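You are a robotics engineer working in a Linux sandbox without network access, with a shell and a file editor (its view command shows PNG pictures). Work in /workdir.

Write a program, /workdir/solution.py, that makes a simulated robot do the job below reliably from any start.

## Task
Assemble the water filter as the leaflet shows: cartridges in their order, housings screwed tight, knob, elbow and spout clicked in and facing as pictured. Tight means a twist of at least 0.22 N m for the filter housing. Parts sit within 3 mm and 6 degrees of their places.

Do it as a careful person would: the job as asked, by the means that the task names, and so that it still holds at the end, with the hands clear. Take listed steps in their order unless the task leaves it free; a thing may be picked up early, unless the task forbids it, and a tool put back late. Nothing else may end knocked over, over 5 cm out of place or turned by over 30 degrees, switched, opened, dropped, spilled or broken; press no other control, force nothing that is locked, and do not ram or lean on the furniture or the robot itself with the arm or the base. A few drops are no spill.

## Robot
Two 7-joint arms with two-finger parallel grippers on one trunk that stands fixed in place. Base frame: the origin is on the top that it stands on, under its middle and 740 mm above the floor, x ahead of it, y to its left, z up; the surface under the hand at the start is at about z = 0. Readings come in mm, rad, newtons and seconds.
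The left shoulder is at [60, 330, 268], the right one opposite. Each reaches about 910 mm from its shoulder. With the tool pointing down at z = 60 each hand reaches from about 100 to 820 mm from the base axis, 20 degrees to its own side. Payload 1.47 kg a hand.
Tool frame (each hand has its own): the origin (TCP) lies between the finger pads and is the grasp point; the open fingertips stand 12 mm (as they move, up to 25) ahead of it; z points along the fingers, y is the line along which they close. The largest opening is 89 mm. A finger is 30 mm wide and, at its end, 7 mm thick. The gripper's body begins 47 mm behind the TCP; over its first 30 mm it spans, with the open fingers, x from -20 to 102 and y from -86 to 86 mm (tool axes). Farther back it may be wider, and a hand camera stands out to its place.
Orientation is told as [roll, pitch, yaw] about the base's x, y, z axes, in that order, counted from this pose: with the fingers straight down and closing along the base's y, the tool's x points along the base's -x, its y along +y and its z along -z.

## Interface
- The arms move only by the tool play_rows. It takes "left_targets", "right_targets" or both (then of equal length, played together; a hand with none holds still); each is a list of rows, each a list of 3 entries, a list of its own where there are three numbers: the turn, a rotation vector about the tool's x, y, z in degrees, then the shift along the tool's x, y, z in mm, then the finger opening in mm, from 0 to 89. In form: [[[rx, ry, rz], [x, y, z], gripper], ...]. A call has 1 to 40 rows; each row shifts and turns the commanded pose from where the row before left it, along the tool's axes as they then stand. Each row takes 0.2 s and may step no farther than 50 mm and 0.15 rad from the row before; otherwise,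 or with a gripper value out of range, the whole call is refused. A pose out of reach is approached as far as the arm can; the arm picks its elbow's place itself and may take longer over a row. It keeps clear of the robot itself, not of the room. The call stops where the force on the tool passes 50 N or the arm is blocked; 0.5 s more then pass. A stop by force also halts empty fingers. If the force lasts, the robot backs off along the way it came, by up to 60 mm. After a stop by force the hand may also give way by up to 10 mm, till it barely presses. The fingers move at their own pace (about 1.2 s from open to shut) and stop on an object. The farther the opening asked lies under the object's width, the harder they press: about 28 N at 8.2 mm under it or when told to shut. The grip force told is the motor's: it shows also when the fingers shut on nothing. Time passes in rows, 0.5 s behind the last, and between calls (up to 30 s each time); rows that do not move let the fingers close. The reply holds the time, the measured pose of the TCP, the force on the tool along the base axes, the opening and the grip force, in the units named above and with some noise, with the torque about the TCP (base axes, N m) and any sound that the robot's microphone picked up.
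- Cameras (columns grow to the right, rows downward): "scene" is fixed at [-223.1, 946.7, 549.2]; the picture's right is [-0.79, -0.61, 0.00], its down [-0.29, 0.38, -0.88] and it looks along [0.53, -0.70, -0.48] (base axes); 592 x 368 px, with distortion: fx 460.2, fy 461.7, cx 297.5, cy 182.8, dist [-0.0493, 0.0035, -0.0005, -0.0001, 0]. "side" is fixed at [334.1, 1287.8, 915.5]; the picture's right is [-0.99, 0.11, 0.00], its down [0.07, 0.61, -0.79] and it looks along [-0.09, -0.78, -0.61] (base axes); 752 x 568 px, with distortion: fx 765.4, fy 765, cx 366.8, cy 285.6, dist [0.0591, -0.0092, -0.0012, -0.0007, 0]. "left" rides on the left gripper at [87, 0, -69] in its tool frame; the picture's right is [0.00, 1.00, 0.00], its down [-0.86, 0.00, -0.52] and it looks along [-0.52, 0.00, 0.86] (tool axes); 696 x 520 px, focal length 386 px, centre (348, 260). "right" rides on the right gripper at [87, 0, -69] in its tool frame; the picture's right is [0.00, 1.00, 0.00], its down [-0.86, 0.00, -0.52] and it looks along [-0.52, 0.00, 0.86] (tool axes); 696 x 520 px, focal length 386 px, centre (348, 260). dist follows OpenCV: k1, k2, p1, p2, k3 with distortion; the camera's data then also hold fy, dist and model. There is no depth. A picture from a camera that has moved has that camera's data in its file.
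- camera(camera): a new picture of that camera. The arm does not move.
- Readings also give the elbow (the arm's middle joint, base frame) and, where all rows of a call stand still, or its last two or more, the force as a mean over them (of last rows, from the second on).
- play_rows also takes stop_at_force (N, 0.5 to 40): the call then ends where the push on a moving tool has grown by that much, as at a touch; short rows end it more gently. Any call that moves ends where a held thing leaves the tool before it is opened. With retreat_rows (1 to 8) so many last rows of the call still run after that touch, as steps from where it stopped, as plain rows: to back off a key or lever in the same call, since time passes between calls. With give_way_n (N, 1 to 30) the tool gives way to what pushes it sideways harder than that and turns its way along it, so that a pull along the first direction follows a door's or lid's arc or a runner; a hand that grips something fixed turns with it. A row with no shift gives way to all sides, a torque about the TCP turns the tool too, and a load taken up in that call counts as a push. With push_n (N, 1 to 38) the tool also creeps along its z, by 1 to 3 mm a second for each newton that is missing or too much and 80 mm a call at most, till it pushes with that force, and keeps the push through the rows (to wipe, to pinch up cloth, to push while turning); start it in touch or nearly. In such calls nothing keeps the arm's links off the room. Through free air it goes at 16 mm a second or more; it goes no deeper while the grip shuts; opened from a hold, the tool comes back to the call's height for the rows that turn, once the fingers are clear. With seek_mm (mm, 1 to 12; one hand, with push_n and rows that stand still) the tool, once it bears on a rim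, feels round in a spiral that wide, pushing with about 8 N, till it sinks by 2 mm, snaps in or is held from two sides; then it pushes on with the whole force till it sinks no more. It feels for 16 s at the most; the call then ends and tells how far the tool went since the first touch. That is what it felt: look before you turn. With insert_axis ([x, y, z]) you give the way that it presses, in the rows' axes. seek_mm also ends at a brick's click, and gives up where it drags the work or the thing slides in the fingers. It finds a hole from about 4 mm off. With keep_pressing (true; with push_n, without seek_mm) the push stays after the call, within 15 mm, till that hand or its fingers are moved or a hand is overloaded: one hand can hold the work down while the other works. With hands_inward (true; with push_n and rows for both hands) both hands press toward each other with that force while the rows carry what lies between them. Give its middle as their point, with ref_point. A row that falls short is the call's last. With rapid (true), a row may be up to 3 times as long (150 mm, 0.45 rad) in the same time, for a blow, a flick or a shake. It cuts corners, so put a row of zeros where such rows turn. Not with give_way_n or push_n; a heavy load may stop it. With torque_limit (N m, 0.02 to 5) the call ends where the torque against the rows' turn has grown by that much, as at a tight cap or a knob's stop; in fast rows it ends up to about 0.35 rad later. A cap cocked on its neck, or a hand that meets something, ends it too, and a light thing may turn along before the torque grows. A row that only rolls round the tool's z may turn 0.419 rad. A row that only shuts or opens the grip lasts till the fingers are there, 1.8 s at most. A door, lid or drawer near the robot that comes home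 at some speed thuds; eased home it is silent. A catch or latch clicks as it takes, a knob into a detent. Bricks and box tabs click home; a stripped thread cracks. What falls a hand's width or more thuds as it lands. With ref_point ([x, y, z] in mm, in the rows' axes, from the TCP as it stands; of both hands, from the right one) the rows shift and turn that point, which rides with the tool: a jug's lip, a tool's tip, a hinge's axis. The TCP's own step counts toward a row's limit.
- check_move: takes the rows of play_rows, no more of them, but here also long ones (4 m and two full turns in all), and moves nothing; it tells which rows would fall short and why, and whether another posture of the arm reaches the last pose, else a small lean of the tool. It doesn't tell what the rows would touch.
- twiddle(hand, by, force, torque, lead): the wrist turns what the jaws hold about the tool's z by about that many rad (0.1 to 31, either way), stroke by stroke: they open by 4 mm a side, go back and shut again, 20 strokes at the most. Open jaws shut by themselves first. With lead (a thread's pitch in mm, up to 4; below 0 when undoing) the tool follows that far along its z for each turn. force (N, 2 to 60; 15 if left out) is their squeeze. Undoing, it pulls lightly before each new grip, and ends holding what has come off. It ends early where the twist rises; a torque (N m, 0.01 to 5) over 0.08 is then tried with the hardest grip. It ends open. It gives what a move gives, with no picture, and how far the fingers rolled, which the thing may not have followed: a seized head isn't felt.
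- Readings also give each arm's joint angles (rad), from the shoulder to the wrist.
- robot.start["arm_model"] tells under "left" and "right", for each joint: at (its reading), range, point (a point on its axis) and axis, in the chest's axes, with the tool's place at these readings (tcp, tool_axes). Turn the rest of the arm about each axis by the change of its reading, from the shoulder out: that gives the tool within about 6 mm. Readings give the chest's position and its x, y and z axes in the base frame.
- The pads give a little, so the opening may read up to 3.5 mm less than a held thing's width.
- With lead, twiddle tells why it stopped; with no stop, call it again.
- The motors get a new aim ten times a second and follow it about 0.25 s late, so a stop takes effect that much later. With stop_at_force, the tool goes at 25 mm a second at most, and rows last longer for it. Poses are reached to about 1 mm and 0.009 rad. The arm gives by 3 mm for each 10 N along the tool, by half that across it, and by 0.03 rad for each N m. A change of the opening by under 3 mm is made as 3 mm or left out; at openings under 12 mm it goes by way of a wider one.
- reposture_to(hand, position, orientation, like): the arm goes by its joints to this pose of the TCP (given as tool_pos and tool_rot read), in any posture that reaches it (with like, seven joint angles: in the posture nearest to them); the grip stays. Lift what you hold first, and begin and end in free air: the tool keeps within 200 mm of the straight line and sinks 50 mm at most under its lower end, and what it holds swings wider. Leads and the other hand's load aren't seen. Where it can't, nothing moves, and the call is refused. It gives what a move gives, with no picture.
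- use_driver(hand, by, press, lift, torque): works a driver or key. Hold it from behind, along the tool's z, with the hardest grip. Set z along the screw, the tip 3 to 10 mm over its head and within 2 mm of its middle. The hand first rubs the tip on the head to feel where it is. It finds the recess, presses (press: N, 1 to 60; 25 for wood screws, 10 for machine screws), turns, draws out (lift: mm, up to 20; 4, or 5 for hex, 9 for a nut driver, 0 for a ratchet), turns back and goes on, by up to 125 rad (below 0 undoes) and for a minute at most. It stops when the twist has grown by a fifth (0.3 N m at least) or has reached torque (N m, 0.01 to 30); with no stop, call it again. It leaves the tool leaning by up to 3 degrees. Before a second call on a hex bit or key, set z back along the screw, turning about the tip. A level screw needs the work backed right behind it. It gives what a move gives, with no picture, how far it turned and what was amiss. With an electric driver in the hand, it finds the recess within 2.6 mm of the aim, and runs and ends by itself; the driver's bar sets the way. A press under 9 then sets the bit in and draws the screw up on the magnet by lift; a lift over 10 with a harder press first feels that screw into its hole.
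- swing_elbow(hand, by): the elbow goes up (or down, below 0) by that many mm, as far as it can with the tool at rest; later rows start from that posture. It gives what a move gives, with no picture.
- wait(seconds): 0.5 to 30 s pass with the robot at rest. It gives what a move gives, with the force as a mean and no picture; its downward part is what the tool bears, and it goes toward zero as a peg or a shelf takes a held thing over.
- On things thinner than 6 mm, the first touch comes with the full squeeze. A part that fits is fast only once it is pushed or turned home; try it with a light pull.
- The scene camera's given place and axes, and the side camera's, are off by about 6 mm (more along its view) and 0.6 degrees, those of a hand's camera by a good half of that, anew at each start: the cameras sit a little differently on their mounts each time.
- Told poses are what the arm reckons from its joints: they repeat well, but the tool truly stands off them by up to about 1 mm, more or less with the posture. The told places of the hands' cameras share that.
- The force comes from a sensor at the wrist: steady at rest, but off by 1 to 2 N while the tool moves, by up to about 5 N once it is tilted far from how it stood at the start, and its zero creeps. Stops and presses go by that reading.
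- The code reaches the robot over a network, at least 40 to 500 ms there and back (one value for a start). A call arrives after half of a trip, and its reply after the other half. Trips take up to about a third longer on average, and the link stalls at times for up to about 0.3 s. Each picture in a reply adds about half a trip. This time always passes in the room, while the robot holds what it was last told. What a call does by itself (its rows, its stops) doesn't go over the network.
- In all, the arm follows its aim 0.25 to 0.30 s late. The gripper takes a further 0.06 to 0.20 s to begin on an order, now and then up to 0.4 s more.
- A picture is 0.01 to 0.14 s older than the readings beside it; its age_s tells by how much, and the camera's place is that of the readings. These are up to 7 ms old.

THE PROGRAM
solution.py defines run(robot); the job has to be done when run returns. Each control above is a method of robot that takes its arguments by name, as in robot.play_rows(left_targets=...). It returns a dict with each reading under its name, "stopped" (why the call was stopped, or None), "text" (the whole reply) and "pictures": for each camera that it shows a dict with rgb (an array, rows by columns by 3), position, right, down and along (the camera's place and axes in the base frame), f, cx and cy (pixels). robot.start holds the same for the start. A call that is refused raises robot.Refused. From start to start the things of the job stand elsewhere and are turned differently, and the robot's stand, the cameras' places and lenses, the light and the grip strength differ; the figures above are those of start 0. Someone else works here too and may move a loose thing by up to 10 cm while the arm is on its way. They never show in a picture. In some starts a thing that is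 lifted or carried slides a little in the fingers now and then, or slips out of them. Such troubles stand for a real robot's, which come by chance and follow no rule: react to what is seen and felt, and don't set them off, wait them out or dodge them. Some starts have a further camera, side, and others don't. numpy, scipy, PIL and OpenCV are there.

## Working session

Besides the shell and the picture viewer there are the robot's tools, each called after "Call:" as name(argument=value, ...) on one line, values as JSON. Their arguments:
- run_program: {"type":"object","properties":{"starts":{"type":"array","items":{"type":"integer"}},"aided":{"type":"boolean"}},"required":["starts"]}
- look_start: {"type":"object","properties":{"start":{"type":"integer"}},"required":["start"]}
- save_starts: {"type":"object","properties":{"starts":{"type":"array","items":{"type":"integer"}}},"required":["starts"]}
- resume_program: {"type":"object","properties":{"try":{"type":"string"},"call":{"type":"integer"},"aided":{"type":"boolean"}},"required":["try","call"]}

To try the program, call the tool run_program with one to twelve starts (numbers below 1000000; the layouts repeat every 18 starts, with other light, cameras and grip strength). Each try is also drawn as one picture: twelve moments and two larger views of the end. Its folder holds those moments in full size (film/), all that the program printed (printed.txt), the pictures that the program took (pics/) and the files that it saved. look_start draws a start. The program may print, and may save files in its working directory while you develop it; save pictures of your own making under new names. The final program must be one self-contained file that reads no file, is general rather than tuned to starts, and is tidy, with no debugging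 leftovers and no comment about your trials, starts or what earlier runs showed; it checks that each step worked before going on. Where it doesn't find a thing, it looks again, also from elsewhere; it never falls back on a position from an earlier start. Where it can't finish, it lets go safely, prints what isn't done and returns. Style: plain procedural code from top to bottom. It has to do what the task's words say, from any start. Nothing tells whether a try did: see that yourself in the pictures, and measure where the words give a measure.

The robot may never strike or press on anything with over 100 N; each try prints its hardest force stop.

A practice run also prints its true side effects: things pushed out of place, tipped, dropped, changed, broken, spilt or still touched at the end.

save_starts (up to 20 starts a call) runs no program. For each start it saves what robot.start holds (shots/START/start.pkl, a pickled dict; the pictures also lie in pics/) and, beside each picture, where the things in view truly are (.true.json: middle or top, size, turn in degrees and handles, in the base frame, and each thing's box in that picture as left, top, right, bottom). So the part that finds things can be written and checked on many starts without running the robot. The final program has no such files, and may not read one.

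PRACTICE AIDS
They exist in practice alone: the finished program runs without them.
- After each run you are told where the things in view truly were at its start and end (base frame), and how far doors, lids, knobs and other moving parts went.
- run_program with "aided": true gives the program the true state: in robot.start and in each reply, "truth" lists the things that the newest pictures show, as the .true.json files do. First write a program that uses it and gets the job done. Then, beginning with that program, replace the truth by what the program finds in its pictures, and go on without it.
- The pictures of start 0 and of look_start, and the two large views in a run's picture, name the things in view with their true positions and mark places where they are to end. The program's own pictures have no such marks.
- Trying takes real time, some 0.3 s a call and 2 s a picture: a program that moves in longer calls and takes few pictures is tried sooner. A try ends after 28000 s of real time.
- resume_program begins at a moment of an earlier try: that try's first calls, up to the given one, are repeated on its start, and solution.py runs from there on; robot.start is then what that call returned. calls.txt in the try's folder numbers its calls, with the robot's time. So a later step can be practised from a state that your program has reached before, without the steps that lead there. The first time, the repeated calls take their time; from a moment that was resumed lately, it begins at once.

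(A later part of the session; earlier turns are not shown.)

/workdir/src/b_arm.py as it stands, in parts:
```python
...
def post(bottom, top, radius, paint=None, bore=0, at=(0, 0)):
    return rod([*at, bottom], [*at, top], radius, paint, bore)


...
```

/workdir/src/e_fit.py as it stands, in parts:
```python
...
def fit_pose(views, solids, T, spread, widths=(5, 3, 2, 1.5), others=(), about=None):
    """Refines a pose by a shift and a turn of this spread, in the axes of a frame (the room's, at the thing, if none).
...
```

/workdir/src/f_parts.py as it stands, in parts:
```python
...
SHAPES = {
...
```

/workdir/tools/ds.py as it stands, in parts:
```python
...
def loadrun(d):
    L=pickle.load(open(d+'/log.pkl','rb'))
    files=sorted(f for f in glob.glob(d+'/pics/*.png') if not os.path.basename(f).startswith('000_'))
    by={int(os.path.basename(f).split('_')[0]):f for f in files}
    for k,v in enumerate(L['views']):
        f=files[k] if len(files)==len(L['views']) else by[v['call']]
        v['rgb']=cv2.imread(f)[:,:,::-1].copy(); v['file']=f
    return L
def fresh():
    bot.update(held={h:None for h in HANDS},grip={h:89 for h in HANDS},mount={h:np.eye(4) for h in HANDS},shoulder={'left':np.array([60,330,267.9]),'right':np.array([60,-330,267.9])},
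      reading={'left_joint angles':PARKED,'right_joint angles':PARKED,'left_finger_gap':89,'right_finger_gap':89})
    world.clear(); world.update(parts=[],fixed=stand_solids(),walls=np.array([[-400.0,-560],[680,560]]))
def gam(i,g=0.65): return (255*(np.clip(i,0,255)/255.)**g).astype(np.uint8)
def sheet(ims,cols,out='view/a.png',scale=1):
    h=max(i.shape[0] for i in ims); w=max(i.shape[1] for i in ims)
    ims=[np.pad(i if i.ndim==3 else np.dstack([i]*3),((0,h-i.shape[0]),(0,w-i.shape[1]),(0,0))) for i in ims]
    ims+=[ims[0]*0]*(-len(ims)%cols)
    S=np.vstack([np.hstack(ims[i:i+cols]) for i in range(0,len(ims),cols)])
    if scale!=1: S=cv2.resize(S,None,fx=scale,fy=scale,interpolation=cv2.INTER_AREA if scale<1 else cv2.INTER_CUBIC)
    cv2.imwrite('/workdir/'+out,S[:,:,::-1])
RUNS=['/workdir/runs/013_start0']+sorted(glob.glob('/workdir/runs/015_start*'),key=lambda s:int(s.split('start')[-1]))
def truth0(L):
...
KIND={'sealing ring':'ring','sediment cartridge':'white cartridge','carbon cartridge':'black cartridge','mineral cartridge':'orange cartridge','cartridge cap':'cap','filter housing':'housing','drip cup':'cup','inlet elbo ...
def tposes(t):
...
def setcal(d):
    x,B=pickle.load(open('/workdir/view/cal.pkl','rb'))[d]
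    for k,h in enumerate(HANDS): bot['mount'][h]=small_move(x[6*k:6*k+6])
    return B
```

```bash
cd /workdir && cat src/e_fit.py src/f_parts.py; cat tools/ds.py tools/build.sh dev/rec.py dev/data1.py
```

```text
# ---------------------------------------------------------------- fitting shapes to pictures

def camera_pose(view):
    return view["told"] @ bot["mount"][view["hand"]]


def pixels(view, points):
    """Where points, given in the camera's axes, lie in the picture."""
    return view["f"] * points[..., :2] / np.maximum(points[..., 2:], 1) + view["centre"]


def sample(image, places, order=1):
    return ndimage.map_coordinates(image, [places[..., 1], places[..., 0]], order=order, cval=0)


def clear_of_robot(view):
    """1 for the pixels that no part of the robot covers."""
    if "clear" not in view:
        clear = np.ones(view["rgb"].shape[:2], np.uint8)
        to_camera = inverse(camera_pose(view))
        ring = np.array([[np.cos(a), np.sin(a)] for a in np.arange(12) * np.pi / 6])

        def outlines(centres, radii):
            centres = apply(to_camera, centres)
            across = unit(np.cross(centres, Y + 1e-3))
            both = np.stack([across, unit(np.cross(centres, across))], 1)
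            return centres[:, None] + (radii[:, None, None] + 1) * (ring @ both)

        shapes = []
        for hand, q in view["joints"].items():
            centres, radii = arm_balls(hand, q, BODY_BALLS[:0] if hand == view["hand"] else hand_balls(89))
            shapes += list(outlines(centres[0], 1.1 * radii))
        for finger in np.split(hand_balls(view["gap"])[len(BODY_BALLS):], 2):
            rims = outlines(apply(view["tool"], finger[:, :3]), finger[:, 3] - 1.5)
            shapes += [rims[:-6].reshape(-1, 3), rims[-11:].reshape(-1, 3)]
        for shape in shapes:
            if shape[:, 2].min() > 10:
                cv2.fillConvexPoly(clear, cv2.convexHull(pixels(view, shape).round().astype(np.int32)), 0)
        view["clear"] = clear
    return view["clear"]


def hidden(eye, points, solids, shrink=0.3):
    """Which of the points lie behind one of the solids."""
    behind = np.zeros(len(points), bool)
    for T, half, bore, _ in solids:
        start, way = (eye - T[:3, 3]) @ T[:3, :3], (points - eye) @ T[:3, :3] + 1e-9
        ends = np.sort([(half - shrink - start) / way, (shrink - half - start) / way], axis=0)
        enter, leave = np.maximum(ends[0].max(1), 0), np.minimum(ends[1].min(1), 1)
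        if bore is not None and (enter < leave).any():
            square = (way[:, :2] ** 2).sum(1)
            middle = -way[:, :2] @ start[:2] / square
            miss = start[:2] @ start[:2] - middle ** 2 * square
            outer, inner = (np.sqrt(np.maximum(r * r - miss, 0) / square) for r in (half[0] - shrink, bore + shrink))
            enter, leave = np.maximum(enter, middle - outer), np.minimum(leave, middle + outer)
            leave[(middle - inner < enter) & (leave < middle + inner) & (bore > 0)] = 0
        behind |= (enter < leave) & (half.min() > shrink)
    return behind


def edges_of(solids, eye, spacing):
    """Points along the solids' edges and outlines as seen from the eye, and the edges' directions there."""
    points, along = [], []
    for T, half, bore, _ in solids:
        lines = []
        if bore is None:
            for axis, a, b in ((np.roll([1, 0, 0], k), np.roll([0, 1, 0], k), np.roll([0, 0, 1], k)) for k in range(3)):
                lines += [((i * a + j * b) * half, axis * half) for i in (-1, 1) for j in (-1, 1)]
        else:
            for radius in filter(None, (half[0], bore)):
                angles = np.linspace(0, 2 * np.pi, int(np.clip(6.3 * radius / spacing, 10, 64)), endpoint=False)
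                circle = np.c_[np.cos(angles), np.sin(angles), 0 * angles]
                for z in (half[2], -half[2])[:1 + (half[2] > 0.5)]:
                    points.append(apply(T, radius * circle + z * Z))
                    along.append(np.cross(Z, circle) @ T[:3, :3].T)
            local = apply(inverse(T), eye)
            if np.hypot(*local[:2]) > 1.2 * half[0]:
                aside = np.degrees(np.arccos(half[0] / np.hypot(*local[:2])))
                lines += [(spin(Z, heading(local) + s * aside) @ X * half[0], half[2] * Z) for s in (-1, 1)]
        for middle, arm in lines:
            count = int(min(30, 2 * np.linalg.norm(arm) / spacing))
            points.append(apply(T, middle + np.linspace(-1, 1, count + 2)[1:-1, None] * arm))
            along.append(np.tile(unit(T[:3, :3] @ arm), (count, 1)))
    return np.vstack(points), np.vstack(along)


def find_edges(view, solids, T, others, width):
    """Looks for the edges of the solids, posed T in the camera's axes, up to so many pixels across each.

    Gives the points on the solids, the pixels found for them, the directions across and the contrast.
    """
    eye = inverse(T)[:3, 3]
    points, along = edges_of(solids, eye, 3 * np.linalg.norm(eye) / view["f"])
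    seen = apply(T, points)
    places = pixels(view, seen)
    across = unit((pixels(view, apply(T, points + 0.1 * along)) - places)[:, ::-1] * [1, -1])
    keep = (seen[:, 2] > 20) & np.all([sample(clear_of_robot(view), places + s * (width + 2) * across, 0) for s in (-1, 0, 1)], 0)
    keep[keep] = ~hidden(eye, points[keep], solids) & ~hidden(camera_pose(view)[:3, 3], apply(camera_pose(view), seen[keep]), others, -1)
    points, places, across = points[keep], places[keep], across[keep]
    if not keep.any():
        return points, places, across, np.zeros(0)
    if "tone" not in view:
        view["tone"] = cv2.GaussianBlur(np.log(view["rgb"].astype(np.float32) + 25), (0, 0), 0.7)
    steps = np.arange(-width - 1, width + 1.1, 0.5)
    grid = places[:, None, None] + steps[:, None, None] * across[:, None, None] + [[-1], [0], [1]] * (across[:, None, None, ::-1] * [1, -1])
    grid = grid.reshape(len(points), -1, 2).astype(np.float32)
    profile = cv2.remap(view["tone"], grid, None, cv2.INTER_CUBIC).reshape(len(points), -1, 3, 3).mean(2)
    slope = profile[:, 2:] - profile[:, :-2]
    slope = np.sqrt(slope.mean(2) ** 2 + 4 * slope.var(2))
    before, here, after = slope[:, :-2], slope[:, 1:-1], slope[:, 2:]
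    peaks = np.where((here >= before) & (here >= after), here, 0)
    rows, best = np.arange(len(points)), (np.sqrt(peaks) * np.exp(-0.7 * (steps[2:-2] / width) ** 2)).argmax(1)
    before, here, after = before[rows, best], here[rows, best], after[rows, best]
    offset = steps[2:-2][best] + np.clip(0.25 * (after - before) / np.maximum(2 * here - before - after, 1e-6), -0.5, 0.5)
    return points, places + offset[:, None] * across, across, peaks[rows, best]


def fit_edges(views, solids, poses_for, spread, widths, others=()):
    """Finds the values, each about its spread in size, for which poses_for(values) lays the solids on the pictures' edges.

    Also gives, for each view, how many edge points it should show and for how many of them an edge is there.
    """
    values, spread = np.zeros(len(spread)), np.array(spread, float)

    def misses(trial):
        return [((pixels(view, apply(T, points)) - places) * across).sum(1)
                for view, T, (points, places, across, _) in zip(views, poses_for(trial), found)]

    for width in widths:
        found = [find_edges(view, solids, T, others, width) for view, T in zip(views, poses_for(values))]
        trust = np.clip((np.concatenate([edges[3] for edges in found]) - 0.01) / 0.05, 0, 1)
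        start, miss = values, np.concatenate(misses(values))
        J = np.array([np.concatenate(misses(values + step)) - miss for step in np.diag(0.01 * spread)]).T * 100
        for scale in np.geomspace(width, 0.2 * width + 0.2, 8):
            left = miss + J @ ((values - start) / spread)
            weight = trust / (1 + (left / scale) ** 2) ** 2 / (2 + scale ** 2)
            values = values - spread * np.linalg.solve(J.T * weight @ J + np.eye(len(values)), J.T @ (weight * left) + values / spread)
    return values, np.array([(len(miss), ((abs(miss) < 0.9) & (edges[3] > 0.025)).sum()) for miss, edges in zip(misses(values), found)])


def small_move(values):
    """The pose for a shift (mm) and a rotation vector (degrees)."""
    return pose(Rotation.from_rotvec(np.radians(values[3:6])).as_matrix(), values[:3])


def fit_pose(views, solids, T, spread, widths=(5, 3, 2, 1.5), others=(), about=None):
    """Refines a pose by a shift and a turn of this spread, in the axes of a frame (the room's, at the thing, if none).

    Also gives the share of its edges that the pictures bear out.
    """
    about = pose(None, T[:3, 3]) if about is None else about
    rest, cameras = inverse(about) @ T, [inverse(camera_pose(view)) @ about for view in views]
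    values, counts = fit_edges(views, solids, lambda v: [C @ small_move(v) @ rest for C in cameras], spread, widths, others)
    return about @ small_move(values) @ rest, counts[:, 1].sum() / max(counts[:, 0].sum(), 25)


# ---------------------------------------------------------------- the parts

NECKS = [(20, 100), (20, 18), (20, -64)]
DRIP_RING, INLET, OUTLET, SHAFT = (-28, -138), (-30, 152), (36, -138), (-40, -23)
PLATE = 32
SPOUT_BEND = [[0, 0, 36]] + [[32 - 32 * np.cos(a), 0, 118 + 32 * np.sin(a)] for a in np.linspace(0, np.pi, 9)] + [[64, 0, 110]]
# Each part in its own axes: z is up when it is in its place, and x is the way that it faces.
SHAPES = {
    "ring": [post(0.5, 4.3, 26.1, "red", 21.8)],
    "white cartridge": [post(0.5, 85.4, 15.8, "white", 5.4)],
    "black cartridge": [post(0.5, 85.4, 15.8, "black", 5.4)],
    "orange cartridge": [post(0.5, 85.4, 15.8, "orange", 5.4)],
    "cap": [post(0, 10, 19.6, "blue"), post(-0.1, 0, 17, "blue")],
    "housing": [post(0, 14, 25.2, "clear"), post(14, 70.5, 24.2, "clear"), post(70.5, 99, 25.6, "white")],
    "knob": [post(0, 18.5, 12.5, "black"), post(18.5, 20, 11, "black"), post(20, 20.6, 7, "blue")],
    "cup": [post(0.5, 19.4, 22.3, "metal", 20), post(1, 2, 20, "metal")],
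    "elbow": [post(0, 24.5, 8.5, "green"), post(24.5, 26.5, 6.5, "green"), post(-13.6, 0, 4, "green"),
              rod([0, 0, 16], [22, 0, 16], 7.5, "green"), rod([22, 0, 16], [26, 0, 16], 5.5, "white")],
    "spout": [post(0, 12, 5, "metal"), post(12, 36, 10, "metal")] + [rod(a, b, 5, "metal") for a, b in zip(SPOUT_BEND, SPOUT_BEND[1:])],
    "base": [block([-61, -172.5, 0], [61, 172.5, 29.5], "white"), post(PLATE, 37.2, 26, "white", 23.1, DRIP_RING),
             post(PLATE, 48, 9.4, "white", 5.5, INLET), post(46, 46.6, 4, "black", at=INLET),
             post(PLATE, 48, 10.4, "white", 6.7, OUTLET), post(31, 38, 10, "white", at=SHAFT), post(38, 48.4, 3.5, "white", at=SHAFT)]
    + [solid for at in NECKS for solid in (post(PLATE, 48, 20.8, "white", 17.8, at), post(PLATE, 56.2, 5, "white", at=at))],
}


import sys,glob,pickle,time,os,json
import numpy as np
np.set_printoptions(precision=2,suppress=True,linewidth=200)
for f in sorted(glob.glob('/workdir/src/[a-z]_*.py')): exec(compile(open(f).read(),f,'exec'))
def loadrun(d):
    L=pickle.load(open(d+'/log.pkl','rb'))
    files=sorted(f for f in glob.glob(d+'/pics/*.png') if not os.path.basename(f).startswith('000_'))
    by={int(os.path.basename(f).split('_')[0]):f for f in files}
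    for k,v in enumerate(L['views']):
        f=files[k] if len(files)==len(L['views']) else by[v['call']]
        v['rgb']=cv2.imread(f)[:,:,::-1].copy(); v['file']=f
    return L
def fresh():
    bot.update(held={h:None for h in HANDS},grip={h:89 for h in HANDS},mount={h:np.eye(4) for h in HANDS},shoulder={'left':np.array([60,330,267.9]),'right':np.array([60,-330,267.9])},
      reading={'left_joint angles':PARKED,'right_joint angles':PARKED,'left_finger_gap':89,'right_finger_gap':89})
    world.clear(); world.update(parts=[],fixed=stand_solids(),walls=np.array([[-400.0,-560],[680,560]]))
def gam(i,g=0.65): return (255*(np.clip(i,0,255)/255.)**g).astype(np.uint8)
def sheet(ims,cols,out='view/a.png',scale=1):
    h=max(i.shape[0] for i in ims); w=max(i.shape[1] for i in ims)
    ims=[np.pad(i if i.ndim==3 else np.dstack([i]*3),((0,h-i.shape[0]),(0,w-i.shape[1]),(0,0))) for i in ims]
    ims+=[ims[0]*0]*(-len(ims)%cols)
    S=np.vstack([np.hstack(ims[i:i+cols]) for i in range(0,len(ims),cols)])
    if scale!=1: S=cv2.resize(S,None,fx=scale,fy=scale,interpolation=cv2.INTER_AREA if scale<1 else cv2.INTER_CUBIC)
    cv2.imwrite('/workdir/'+out,S[:,:,::-1])
RUNS=['/workdir/runs/013_start0']+sorted(glob.glob('/workdir/runs/015_start*'),key=lambda s:int(s.split('start')[-1]))
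def truth0(L):
    T={}
    for v in L['views']:
        if v['tag'] in('survey','cal'):
            for t in v['truth']: T[(t['name'],tuple(np.round(np.array(t['centre'])/4)))]=t
    out=[]
    for t in T.values():
        if not any(o['name']==t['name'] and np.linalg.norm(np.subtract(o['centre'],t['centre']))<5 for o in out): out.append(t)
    return out
def draw(v,solids,T,others=(),box=None,scale=2,width=1.5,im=None,col=None):
    C=inverse(camera_pose(v))@T
    P,pl,ac,st=find_edges(v,solids,C,others,width); uv=pixels(v,apply(C,P))
    if im is None:
        im=gam(v['rgb']); im=np.where(clear_of_robot(v)[...,None],im,im//2+np.array([0,40,40],np.uint8)).astype(np.uint8)
        im=cv2.resize(im,None,fx=scale,fy=scale,interpolation=cv2.INTER_CUBIC)
    for q,p,s in zip(uv,pl,st):
        good=np.linalg.norm(q-p)<0.9 and s>0.025
        cv2.circle(im,tuple((((q+.5)*scale-.5)*16).astype(int).tolist()),12,col or((0,255,0) if good else (255,0,0)),-1,cv2.LINE_AA,4)
    if box:
        c=(uv.mean(0) if len(uv) else pixels(v,C[:3,3]))*scale; im=cv2.getRectSubPix(im,(box,box),(float(c[0]),float(c[1])))
    return im
KIND={'sealing ring':'ring','sediment cartridge':'white cartridge','carbon cartridge':'black cartridge','mineral cartridge':'orange cartridge','cartridge cap':'cap','filter housing':'housing','drip cup':'cup','inlet elbow':'elbow','filter spout':'spout','filter base':'base'}
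def tposes(t):
    k=KIND[t['name']]; c=np.array(t['centre'],float); y=t['yaw']; z0=t['foot_top_z'][0]
    if k=='base': return [pose(spin(Z,y+90),[*c[:2],0])]
    if k=='spout': R=spin(Z,y-90); return [pose(R,[*(c-30*R[:,0])[:2],10])]
    if k=='elbow':
        out=[]
        for s in (1,-1):
          for f in (0,180):
            x=spin(Z,y+f)@X; z=s*np.cross(Z,x); R=np.c_[x,np.cross(z,x),z]; out.append(pose(R,c+[0,0,.3]-R@[8.75,0,6.25]))
        return out
    if t['tilt']>60:
        R=spin(Z,y)@spin(Y,90); return [pose(R,[*(c-R[:,2]*t['size'][2]/2)[:2],{'housing':25.5}.get(k,15.6)])]
    return [pose(None,[*c[:2],11 if k=='ring' else 0])]
def setcal(d):
    x,B=pickle.load(open('/workdir/view/cal.pkl','rb'))[d]
    for k,h in enumerate(HANDS): bot['mount'][h]=small_move(x[6*k:6*k+6])
    return B
#!/bin/sh
# build.sh [dev file]: joins the pieces into solution.py
cd /workdir
cat src/[a-z]_*.py $1 > solution.py


# ================================================================ dev only
import pickle, time, sys
np.set_printoptions(precision=1, suppress=True, linewidth=200)
LOG = {"views": [], "truth": []}
_snap = snap
class Spy:
    def __init__(s, r): s.r = r; s.n = 0; s.start = r.start; s.Refused = r.Refused; s.truth = r.start.get("truth", [])
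    def __getattr__(s, k):
        f = getattr(s.r, k)
        def g(**kw):
            s.n += 1
            try: out = f(**kw)
            except s.r.Refused as e:
                print('  REFUSED', k, str(e)[:200]); raise
            if k == 'camera': s.truth = out.get("truth", [])
            return out
        return g
def snap(hand):
    v = _snap(hand)
    v["call"] = bot["robot"].n
    LOG["views"].append({**{k: x for k, x in v.items() if k != "rgb"}, "truth": bot["robot"].truth, "tag": LOG.get("tag")})
    pickle.dump(LOG, open("log.pkl", "wb"))
    return v
def solids_of(part): return part["solids"]
def run(robot):
    robot = Spy(robot); begin(robot)
    T = robot.start["truth"]
    b = [t for t in T if t["name"] == "filter base"][0]; bx, by = b["centre"][:2]
    t0 = time.process_time()
    world['walls'][:] = [[-400, max(by - 930, -900)], [bx + 460, 1000]]
    def L(eyes, target, **kw):
        v = look_from([np.array(e, float) for e in eyes], target, **kw)
        print(LOG["tag"], np.array(eyes[0]), None if v is None else (v["hand"], v["told"][:3, 3], round(heading(-v["tool"][:3, 0]))), 't', bot["reading"]["time_s"], 'cpu', round(time.process_time() - t0, 1))
    LOG["tag"] = "survey"
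    for y in (-390, -130, 130, 390, 650):
        L([[370, y, 430]], [370, y, 0], hands=[HANDS[int(y < 0)]])
    for hand in HANDS:
        s = SIDE[hand]
        LOG["tag"] = "survey"
        ys = [y for y in by + np.array([-400, -135, 135, 400]) if (y > 0) == (s > 0)]
        for x, order in ((600, 1), (130, -1)):
            for y in ys[::order * -s]:
                L([[x, y, 430], [x + np.sign(370 - x) * 60, y, 430], [x + np.sign(370 - x) * 120, y, 430]], [x, y, 0], hands=[hand])
        LOG["tag"] = "cal"
        for roll, h in ((0, 340), (90, 380), (180, 340), (270, 380)):
            eyes = [[bx + dx, by + s * dy, h] for dx, dy in ((0, 0), (0, 80), (60, 80), (0, 160), (0, 240), (-60, 300))]
            L(eyes, [bx, by, 40], hands=[hand], rolls=[roll, roll + 20, roll - 20])
    LOG["tag"] = "hover"
    T = list({(t["name"], tuple(t["centre"])): t for v in LOG["views"] for t in v["truth"]}.values())
    c = map_cells()
    H = np.where(abs(c[..., 1] - by) < 230, np.clip((c[..., 0] - bx - 225) * 1.73, 0, 280), 0)
    H = np.where(abs(c[..., 1] - by - 20) > 560, 210, H); H = np.where(c[..., 0] > 700, 330, H)
    set_heights(H)
    world["parts"] = [{"solids": [post(0, t["foot_top_z"][1], 30, at=t["centre"][:2])]} for t in T]
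    seen = set()
    for t in sorted(T, key=lambda t: t["centre"][1]):
        if t["name"] in seen and "housing" not in t["name"]: continue
        seen.add(t["name"])
        p = np.array([*t["centre"][:2], t["foot_top_z"][1] + 70])
        opts = []
        for hand in HANDS:
            for yaw in range(0, 360, 45):
                G = pose(tool_turn(yaw), p); f = reach(hand, [G], hand_balls(89))
                if f: opts.append((f[0] + (abs(joints(other_hand(hand)) - PARKED).max() > 0.15), hand, f[1], G))
        if not opts: print('no hover', t["name"]); continue
        _, hand, q, G = min(opts, key=lambda o: o[0])
        LOG["tag"] = t["name"]
        ok = bring(hand, q, G)
        if ok: play(hand, still()); snap(hand)
        print(t["name"], p, hand, ok, 't', bot["reading"]["time_s"], 'cpu', round(time.process_time() - t0, 1))
    print(' ' * 3000)
```

View /workdir/start0/pics/000_scene.png

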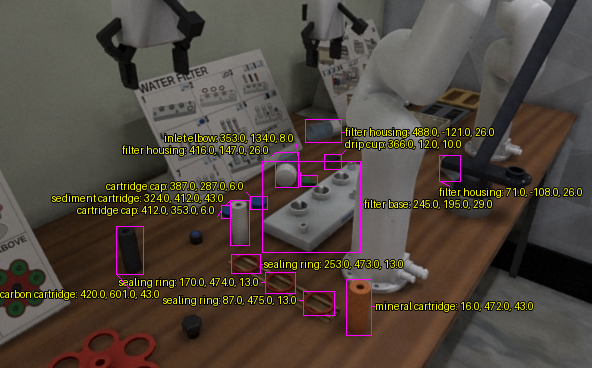

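```bash
cd /workdir && cat tools/t9.py tools/geo.py tools/col.py; cat > /tmp/s.py <<'E'
exec(open('/workdir/tools/ds.py').read())
L=loadrun(RUNS[0]); fresh()
print([(v['tag'],v['hand']) for v in L['views']])
sheet([gam(v['rgb']) for v in L['views'] if v['tag']=='survey'],4,scale=.6)
for t in truth0(L): print(t)
E
python /tmp/s.py | cut -c1-330
```

```text
__name__='x'
exec(open('/workdir/tools/geo.py').read())
WID=4; kinds=sys.argv[1].split(','); D={k:[] for k in kinds}; ims={k:[] for k in kinds}
for d in RUNS:
    L=loadrun(d); fresh(); setcal(d)
    for v in L['views']:
        k=KIND.get(v['tag'])
        if k not in kinds: continue
        ts=[t for t in v['truth'] if t['name']==v['tag']]
        if not ts: continue
        t=min(ts,key=lambda t:np.linalg.norm(np.array(t['centre'][:2])-v['tool'][:2,3]))
        if np.linalg.norm(np.array(t['centre'][:2])-v['tool'][:2,3])>10: continue
        V=[v]+[w for w in L['views'] if w['tag'] in('survey','cal') and np.linalg.norm(w['told'][:2,3]-t['centre'][:2])<250]
        T,s=max((fit_pose(V[:1],SHAPES[k],T,[2,2,.5,.5,.5,3]) for T in tposes(t)),key=lambda r:r[1])
        D[k].append((v,inverse(camera_pose(v))@T)); ims[k].append(draw(v,SHAPES[k],T,box=int(sys.argv[3]),scale={"housing":2.8,"spout":1.1}.get(k,1.8 if "cartridge" in k else 3)))
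        cv2.putText(ims[k][-1],'%.2f'%s,(5,20),0,.6,(255,255,0),2)
fresh()
for k in kinds:
    print(k); geofit(D[k],SHAPES[k])
sheet([i for k in kinds for i in ims[k][:int(sys.argv[2])]],1700//int(sys.argv[3]))
exec(open('/workdir/tools/ds.py').read())
WID=2
def sees(v,B,n=120):
    C=inverse(camera_pose(v))@B; q=apply(C,np.array([[20,100,48],[20,18,48],[20,-64,48]])); u=pixels(v,q)
    return (sample(clear_of_robot(v),u,0)*(q[:,2]>50)).sum()>=2
def calib(L,S,x0=None,widths=(14,8,5,3,2,1.5,1.5),tags=None):
    fresh(); T=truth0(L); b=[t for t in T if 'base' in t['name']][0]
    B=pose(spin(Z,b['yaw']+90),[*b['centre'][:2],0])
    V=[v for v in L['views'] if sees(v,B) and (tags is None or v['tag'] in tags)]
    if x0 is None:
        Vh=[v for v in V if v['tag']=='cal']
        def pf(x):
            M={h:small_move(x[6*k:6*k+6]) for k,h in enumerate(HANDS)}; T=B@small_move([x[12],x[13],0,0,0,x[14]])
            return [inverse(v['told']@M[v['hand']])@T for v in Vh]
        x0,c=fit_edges(Vh,S,pf,[5,5,5,.5,.5,.5]*2+[10,10,3],(14,8,5,3))
    def pf(x):
        y=x0[:15]+x[:15]
        M={h:small_move(y[6*k:6*k+6]) for k,h in enumerate(HANDS)}; T=B@small_move([y[12],y[13],0,0,0,y[14]])
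        return [inverse(shifted(v['told'],x[15+3*k:18+3*k])@M[v['hand']])@T for k,v in enumerate(V)]
    x,c=fit_edges(V,S,pf,[5,5,5,.5,.5,.5]*2+[10,10,3]+[.3]*3*len(V),(3,2,1.5,1.5))
    Ts=pf(x); x[:15]+=x0[:15]
    return V,Ts,x,c,B@small_move([x[12],x[13],0,0,0,x[14]])
def geofit(data,S,names=None):
    out=[]
    for i,s in enumerate(S):
        T,half,bore,paint=s; A=[];b=[];w=[]
        for v,C in data:
            P,pl,ac,st=find_edges(v,[s],C,placed(S[:i]+S[i+1:],camera_pose(v)@C)*0,WID)
            if not len(P): continue
            k=~hidden(inverse(C)[:3,3],P,S); P,pl,ac,st=P[k],pl[k],ac[k],st[k]
            loc=apply(inverse(T),P); r=np.hypot(loc[:,0],loc[:,1]); o=np.ones(len(P)); top=(loc[:,2]+half[2])/(2*half[2])
            if bore is None: D=[o[:,None]*X,o[:,None]*Y,top[:,None]*Z,np.sign(loc)*X,np.sign(loc)*Y,(1-top)[:,None]*Z]
            else:
                rad=(loc*[1,1,0]/r[:,None])@T[:3,:3].T; outer=abs(r-half[0])<.01
                D=[o[:,None]*T[:3,0],o[:,None]*T[:3,1],(top>.999)[:,None]*T[:3,2],rad*outer[:,None],rad*~outer[:,None],(top<.001)[:,None]*T[:3,2]]
            u=pixels(v,apply(C,P))
            A.append(np.stack([((pixels(v,apply(C,P+.01*d))-u)*ac).sum(1)*100 for d in D],1)); b.append(((pl-u)*ac).sum(1)); w.append(np.clip((st-.01)/.05,0,1))
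        if not A: out.append(np.zeros(6)); continue
        A=np.vstack(A);b=np.concatenate(b);w=np.concatenate(w); x=np.zeros(6)
        for sc in (2,1.5,1,.7,.6,.6,.6):
            W=w/(1+((b-A@x)/sc)**2)**2; x=np.linalg.solve(A.T*W@A+np.eye(6)*2,A.T@(W*b))
        out.append(x); c=T[:3,3]+T[:3,:2]@x[:2]
        print(i,'at',c,'ends',np.round([(T[:3,3]@T[:3,2])-half[2]+x[5],T[:3,3]@T[:3,2]+half[2]+x[2]],2),'r %.2f'%(half[0]+x[3]),'in %.2f'%((half[1] if bore is None else bore)+x[4]),'d',x,len(b),'ok %.2f'%((abs(b-A@x)<.7)*w).mean())
    return out
if __name__=='__main__':
    S=SHAPES['base']; data=[]; CAL={}
    for d in RUNS:
        L=loadrun(d); V,Ts,x,c,B=calib(L,S); data+=list(zip(V,Ts)); CAL[d]=(x[:15],B)
        print(d[-7:],len(V),x[:15],round(c[:,1].sum()/c[:,0].sum(),2),x[15:].std().round(2))
    pickle.dump(CAL,open('view/cal.pkl','wb'))
    fresh(); geofit(data,S)
exec(open('/workdir/tools/ds.py').read())
def px(v,P):
    q=apply(inverse(v['told']),P); return v['f']*q[...,:2]/q[...,2:]+v['centre']
def feat(c):
    c=np.log(np.asarray(c,float)+4); return np.stack([c[...,0]-c[...,1],c[...,2]-c[...,1],c.mean(-1)],-1)
for d in RUNS:
    L=loadrun(d); T=truth0(L); b=[t for t in T if 'base' in t['name']][0]['centre']
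    for h in HANDS:
        tab=[];wh=[]
        for v in L['views']:
            if v['hand']!=h: continue
            F=feat(v['rgb'][::4,::4]).reshape(-1,3); m=(F[:,0]>0.15)&(F[:,1]<-0.1)
            tab.append(np.median(F[m],0))
            if v['tag']=='cal':
                u=px(v,np.array([[b[0]-20,b[1]+60,32]]))[0].astype(int); wh.append(np.median(feat(v['rgb'][u[1]-6:u[1]+6,u[0]-6:u[0]+6]).reshape(-1,3),0))
        tab=np.array(tab); w=np.median(wh,0)
        print(d[-7:],h[0],'table',np.median(tab,0),'sd',tab.std(0),'white',w,np.std(wh,0),'diff',np.median(tab,0)-w)
[('survey', 'right'), ('survey', 'right'), ('survey', 'left'), ('survey', 'left'), ('survey', 'left'), ('survey', 'left'), ('survey', 'left'), ('survey', 'left'), ('survey', 'left'), ('survey', 'left'), ('survey', 'left'), ('cal', 'left'), ('cal', 'left'), ('cal', 'left'), ('cal', 'left'), ('survey', 'right'), ('survey', 'right'
{'name': 'filter base', 'centre': [245.0, 195.0, 29.0], 'size': [345.0, 122.0, 58.0], 'yaw': -90.0, 'tilt': 0, 'foot_top_z': [0.0, 58.0]}
{'name': 'sealing ring', 'centre': [87.0, 475.0, 13.0], 'size': [52.0, 52.0, 4.0], 'yaw': 89.0, 'tilt': 0, 'foot_top_z': [11.0, 16.0]}
{'name': 'sediment cartridge', 'centre': [324.0, 412.0, 43.0], 'size': [32.0, 30.0, 85.0], 'yaw': 39.0, 'tilt': 0, 'foot_top_z': [0.0, 85.0]}
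{'name': 'cartridge cap', 'centre': [412.0, 353.0, 6.0], 'size': [39.0, 39.0, 11.0], 'yaw': 79.0, 'tilt': 0, 'foot_top_z': [0.0, 11.0]}
{'name': 'sealing ring', 'centre': [170.0, 474.0, 13.0], 'size': [52.0, 52.0, 4.0], 'yaw': 89.0, 'tilt': 0, 'foot_top_z': [11.0, 16.0]}
{'name': 'carbon cartridge', 'centre': [420.0, 601.0, 43.0], 'size': [32.0, 30.0, 85.0], 'yaw': -13.0, 'tilt': 0, 'foot_top_z': [0.0, 85.0]}
{'name': 'cartridge cap', 'centre': [135.0, 229.0, 6.0], 'size': [39.0, 39.0, 11.0], 'yaw': -2.0, 'tilt': 0, 'foot_top_z': [0.0, 11.0]}
{'name': 'sealing ring', 'centre': [253.0, 473.0, 13.0], 'size': [52.0, 52.0, 4.0], 'yaw': 89.0, 'tilt': 0, 'foot_top_z': [11.0, 16.0]}
{'name': 'mineral cartridge', 'centre': [16.0, 472.0, 43.0], 'size': [32.0, 30.0, 85.0], 'yaw': 65.0, 'tilt': 0, 'foot_top_z': [0.0, 85.0]}
{'name': 'cartridge cap', 'centre': [387.0, 287.0, 6.0], 'size': [39.0, 39.0, 11.0], 'yaw': -178.0, 'tilt': 0, 'foot_top_z': [0.0, 11.0]}
{'name': 'drip cup', 'centre': [366.0, 12.0, 10.0], 'size': [44.0, 44.0, 20.0], 'yaw': 165.0, 'tilt': 0, 'foot_top_z': [0.0, 20.0]}
{'name': 'filter housing', 'centre': [416.0, 147.0, 26.0], 'size': [51.0, 51.0, 100.0], 'yaw': 124.0, 'tilt': 90, 'foot_top_z': [0.0, 51.0]}
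{'name': 'filter housing', 'centre': [488.0, -121.0, 26.0], 'size': [51.0, 51.0, 100.0], 'yaw': -112.0, 'tilt': 90, 'foot_top_z': [0.0, 51.0]}
{'name': 'filter housing', 'centre': [71.0, -108.0, 26.0], 'size': [51.0, 51.0, 100.0], 'yaw': -42.0, 'tilt': 90, 'foot_top_z': [0.0, 51.0]}
{'name': 'filter spout', 'centre': [327.0, -146.0, 88.0], 'size': [21.0, 81.0, 155.0], 'yaw': -94.0, 'tilt': 0, 'foot_top_z': [10.0, 165.0]}
{'name': 'inlet elbow', 'centre': [353.0, 134.0, 8.0], 'size': [34.0, 17.0, 40.0], 'yaw': 112.0, 'tilt': 90, 'foot_top_z': [-1.0, 17.0]}
```

View /workdir/view/a.png

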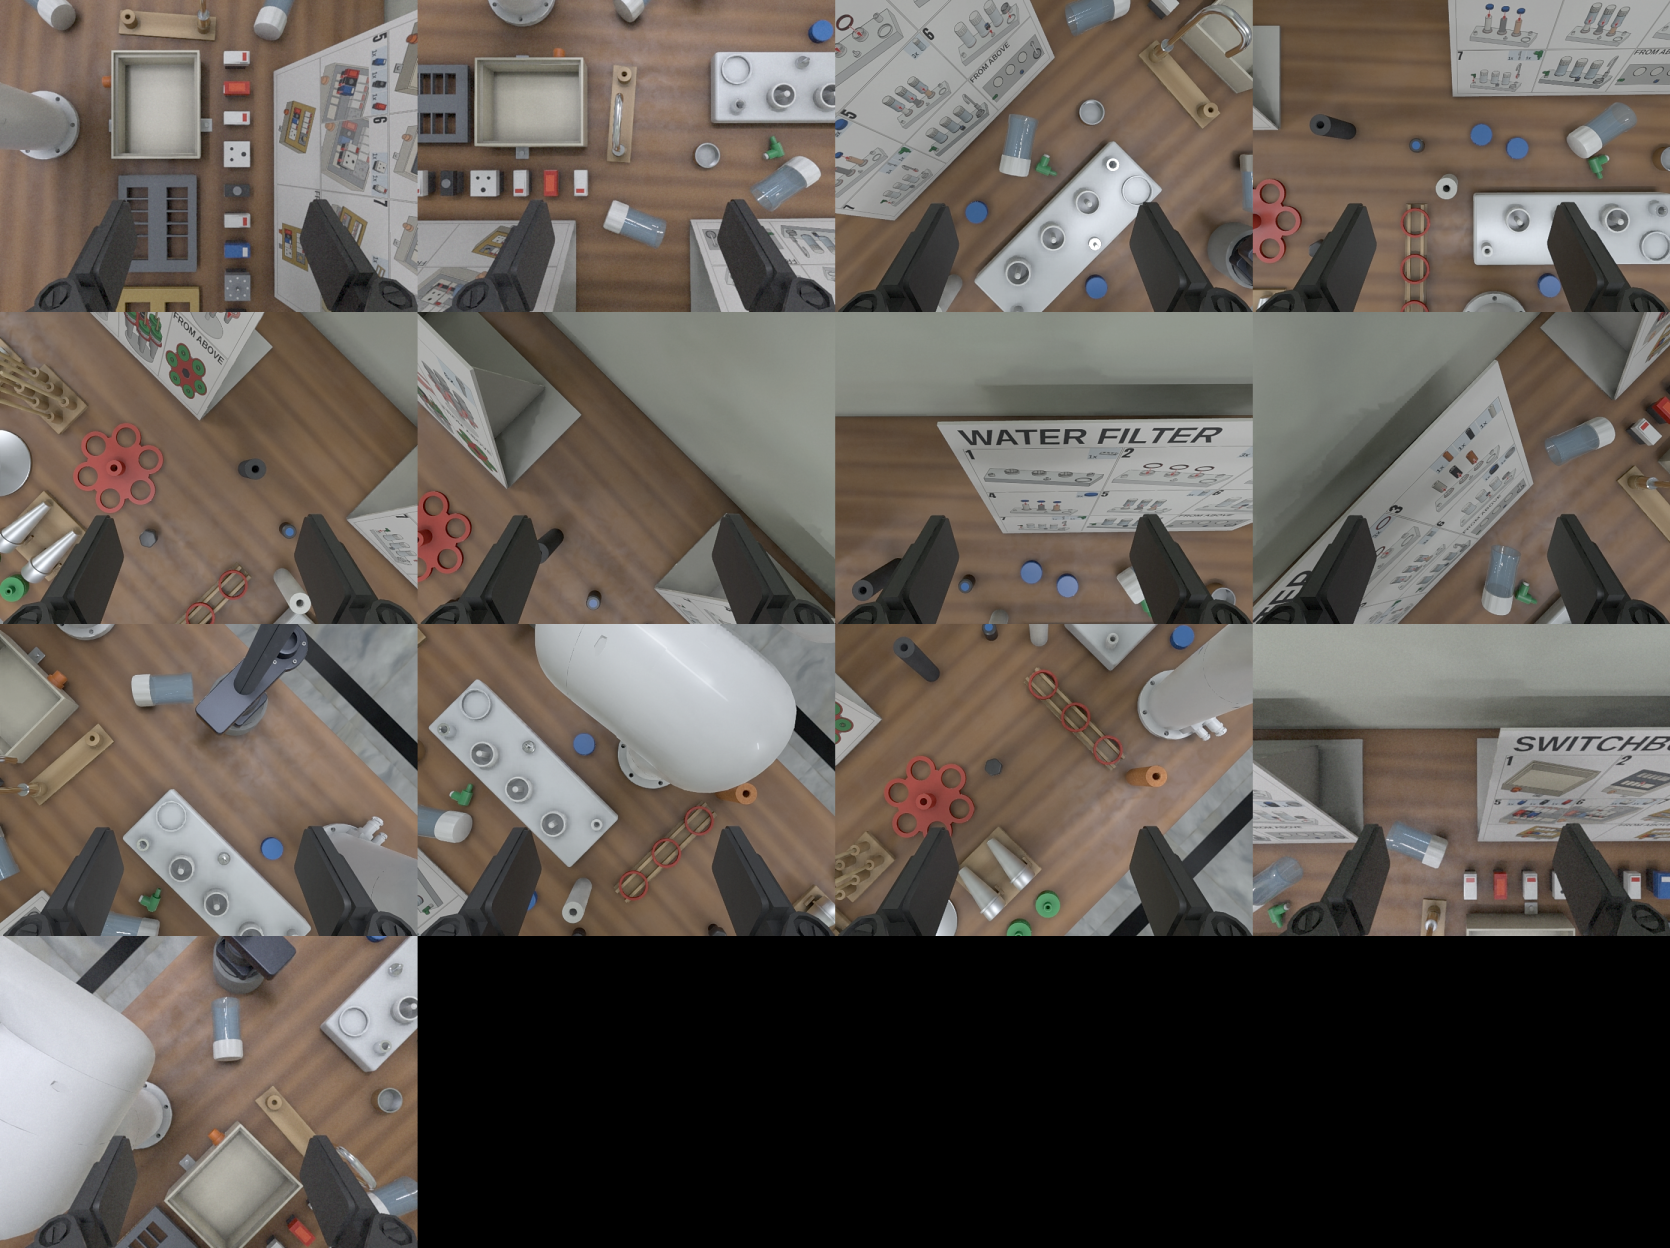

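```bash
cd /workdir && python - <<'E'
import re
s=open('src/f_parts.py').read()
s=s.replace('''"housing": [post(0, 14, 25.2, "clear"), post(14, 70.5, 24.2, "clear"), post(70.5, 99, 25.6, "white")],''','''"housing": [post(0, 70.5, 25, "clear"), post(70.5, 98.5, 25.6, "white"), post(98.5, 100, 24, "white")],''')
open('src/f_parts.py','w').write(s)
E
python tools/t9.py housing 6 560
```

```text
housing
0 at [-0.05  0.   35.25] ends [ 0.03 70.45] r 25.03 in 0.00 d [-0.05  0.   -0.05  0.03  0.    0.03] 3796 ok 0.62
1 at [ 0.52  0.1  84.5 ] ends [70.45 98.85] r 25.70 in 0.00 d [ 0.52  0.1   0.35  0.1   0.   -0.05] 3050 ok 0.53
2 at [-0.02  0.05 99.25] ends [ 99.62 100.01] r 24.01 in 0.00 d [-0.02  0.05  0.01  0.01  0.    1.12] 1365 ok 0.64
```

View /workdir/view/a.png

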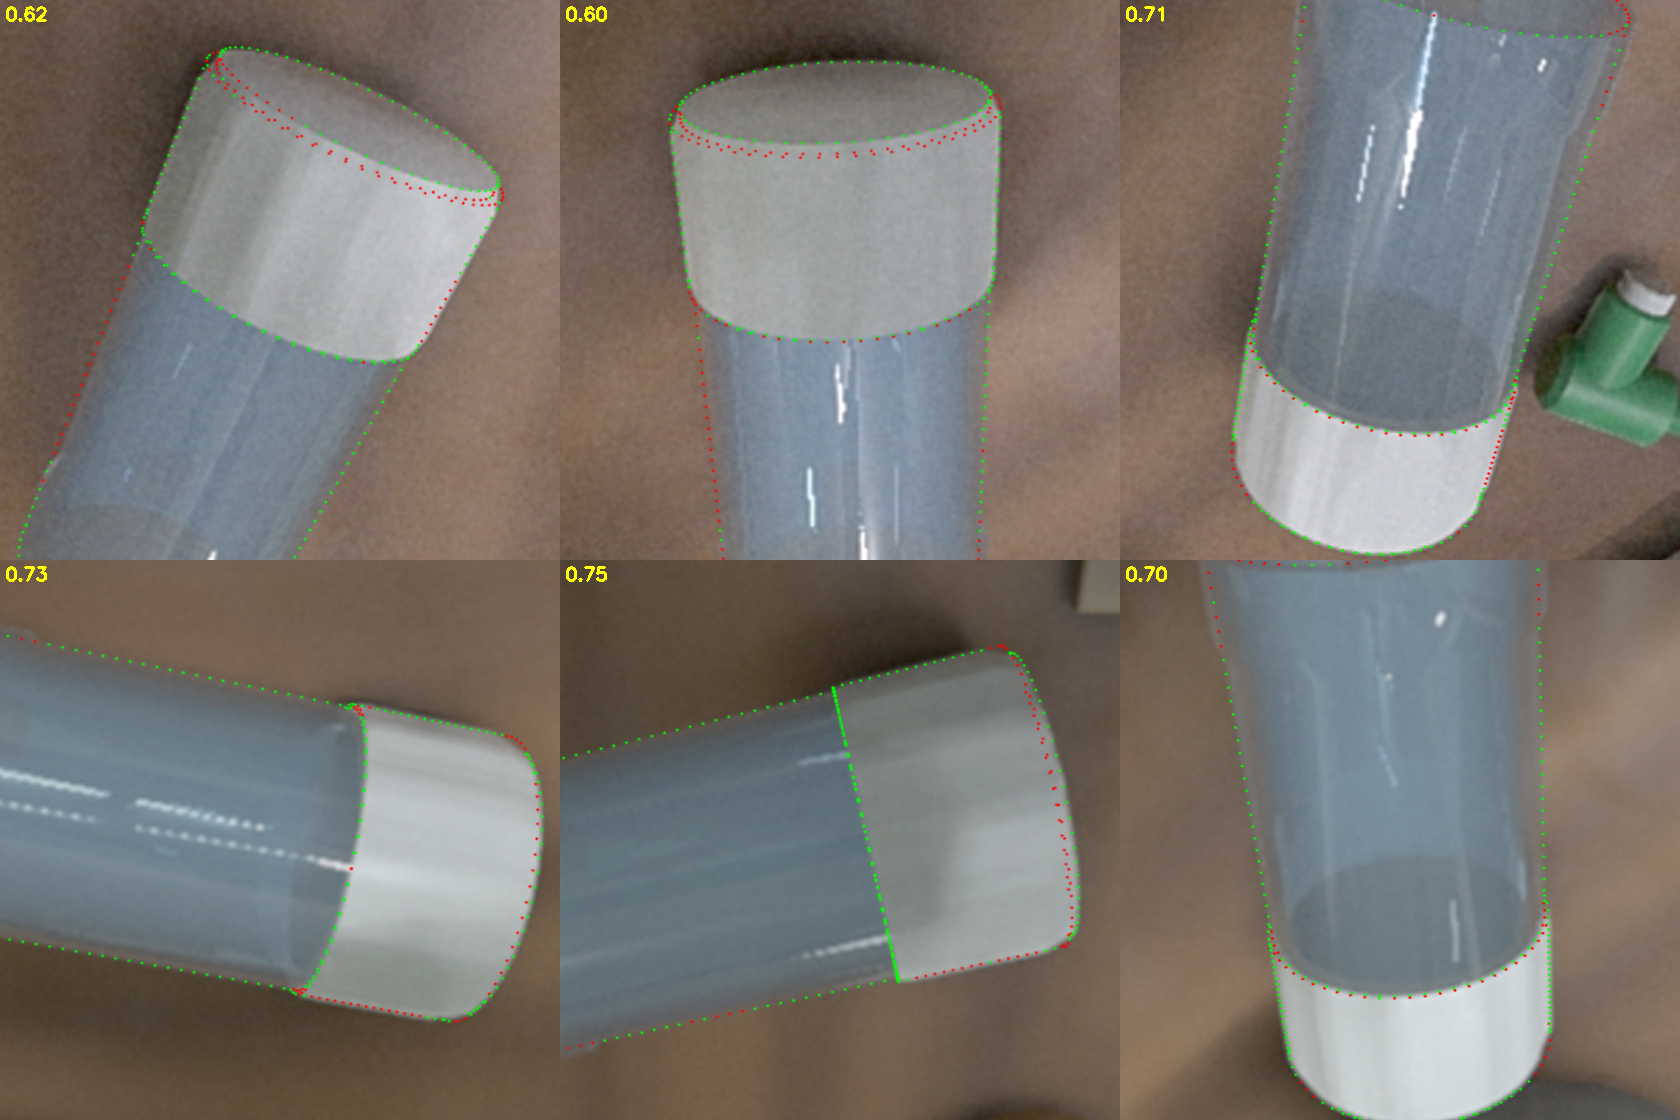

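```bash
cd /workdir && sed -i 's/post(98.5, 100, 24, "white")/post(99.2, 100, 24, "white")/' src/f_parts.py && cat > tools/gt.py <<'E'
# refined ground-truth poses of all parts for the survey views of each dataset run
exec(open('/workdir/tools/ds.py').read())
GT={}
for d in RUNS:
    L=loadrun(d); fresh(); B=setcal(d); V=[v for v in L['views'] if v['tag'] in('survey','cal')]; out=[('base',B,1)]
    for t in truth0(L):
        k=KIND.get(t['name'])
        if k in(None,'base'): continue
        W=sorted(V,key=lambda v:np.linalg.norm(v['told'][:2,3]-t['centre'][:2]))[:6]
        T,s=max((fit_pose(W,SHAPES[k],T,[2,2,.5,.5,.5,3],(3,2,1.5)) for T in tposes(t)),key=lambda r:r[1])
        out.append((k,T,s))
    GT[d]=out; print(d[-7:],[(k[:4],round(s,2)) for k,T,s in out])
pickle.dump(GT,open('view/gt.pkl','wb'))
E
time python tools/gt.py | sed 's/np.float64//g; s/[()'"'"',]//g'
```

```text
_start0 [base 1 ring 0.94 whit 0.93 cap 0.95 ring 0.94 blac 0.98 cap 0.85 ring 0.96 oran 0.91 cap 0.92 cup 0.87 hous 0.77 hous 0.78 hous 0.77 spou 0.67 elbo 0.79]
_start2 [base 1 ring 0.97 whit 0.98 cap 0.82 ring 0.97 blac 0.93 cap 0.9 ring 0.9 oran 0.97 cap 0.78 cup 0.71 hous 0.74 hous 0.73 hous 0.73 spou 0.53 elbo 0.73]
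_start3 [base 1 ring 0.93 whit 0.86 cap 0.85 ring 0.96 blac 0.97 cap 0.84 ring 0.89 oran 0.93 cap 0.82 cup 0.85 hous 0.72 hous 0.76 hous 0.69 spou 0.55 elbo 0.68]
_start4 [base 1 ring 0.88 whit 0.72 cap 0.82 ring 0.89 blac 0.91 cap 0.82 ring 0.89 oran 0.87 cap 0.8 cup 0.7 hous 0.69 hous 0.75 hous 0.73 spou 0.56 elbo 0.74]
_start5 [base 1 ring 0.91 whit 0.88 cap 0.88 ring 0.93 blac 0.99 cap 0.87 ring 0.9 oran 0.9 cap 0.87 cup 0.87 hous 0.72 hous 0.63 hous 0.72 spou 0.63 elbo 0.74]
_start7 [base 1 ring 0.94 whit 0.94 cap 0.91 ring 0.95 blac 0.98 cap 0.94 ring 0.96 oran 0.98 cap 0.91 cup 0.83 hous 0.8 hous 0.78 hous 0.81 spou 0.6 elbo 0.73]
_start8 [base 1 ring 0.93 whit 0.89 cap 0.92 ring 0.93 blac 0.98 cap 0.93 ring 0.88 oran 0.93 cap 0.89 cup 0.85 hous 0.71 hous 0.8 hous 0.77 spou 0.56 elbo 0.83]
_start9 [base 1 ring 0.94 whit 0.77 cap 0.84 ring 0.94 blac 0.76 cap 0.66 ring 0.92 oran 0.94 cap 0.82 cup 0.7 hous 0.7 hous 0.68 hous 0.66 spou 0.64 elbo 0.79]
start10 [base 1 ring 0.92 whit 0.87 cap 0.8 ring 0.93 blac 0.94 cap 0.89 ring 0.89 oran 0.96 cap 0.81 cup 0.76 hous 0.68 hous 0.76 hous 0.64 spou 0.58 elbo 0.72]
start14 [base 1 ring 0.97 whit 0.93 cap 0.98 ring 0.96 blac 0.99 cap 0.93 ring 0.97 oran 0.98 cap 0.84 cup 0.9 hous 0.82 hous 0.82 hous 0.84 spou 0.6 elbo 0.77]
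start15 [base 1 ring 0.96 whit 0.96 cap 0.9 ring 0.97 blac 0.98 cap 0.87 ring 0.93 oran 0.96 cap 0.87 cup 0.91 hous 0.76 hous 0.72 hous 0.13 spou 0.73 elbo 0.7]
real	0m10.327s
user	0m10.325s
sys	0m0.143s
```

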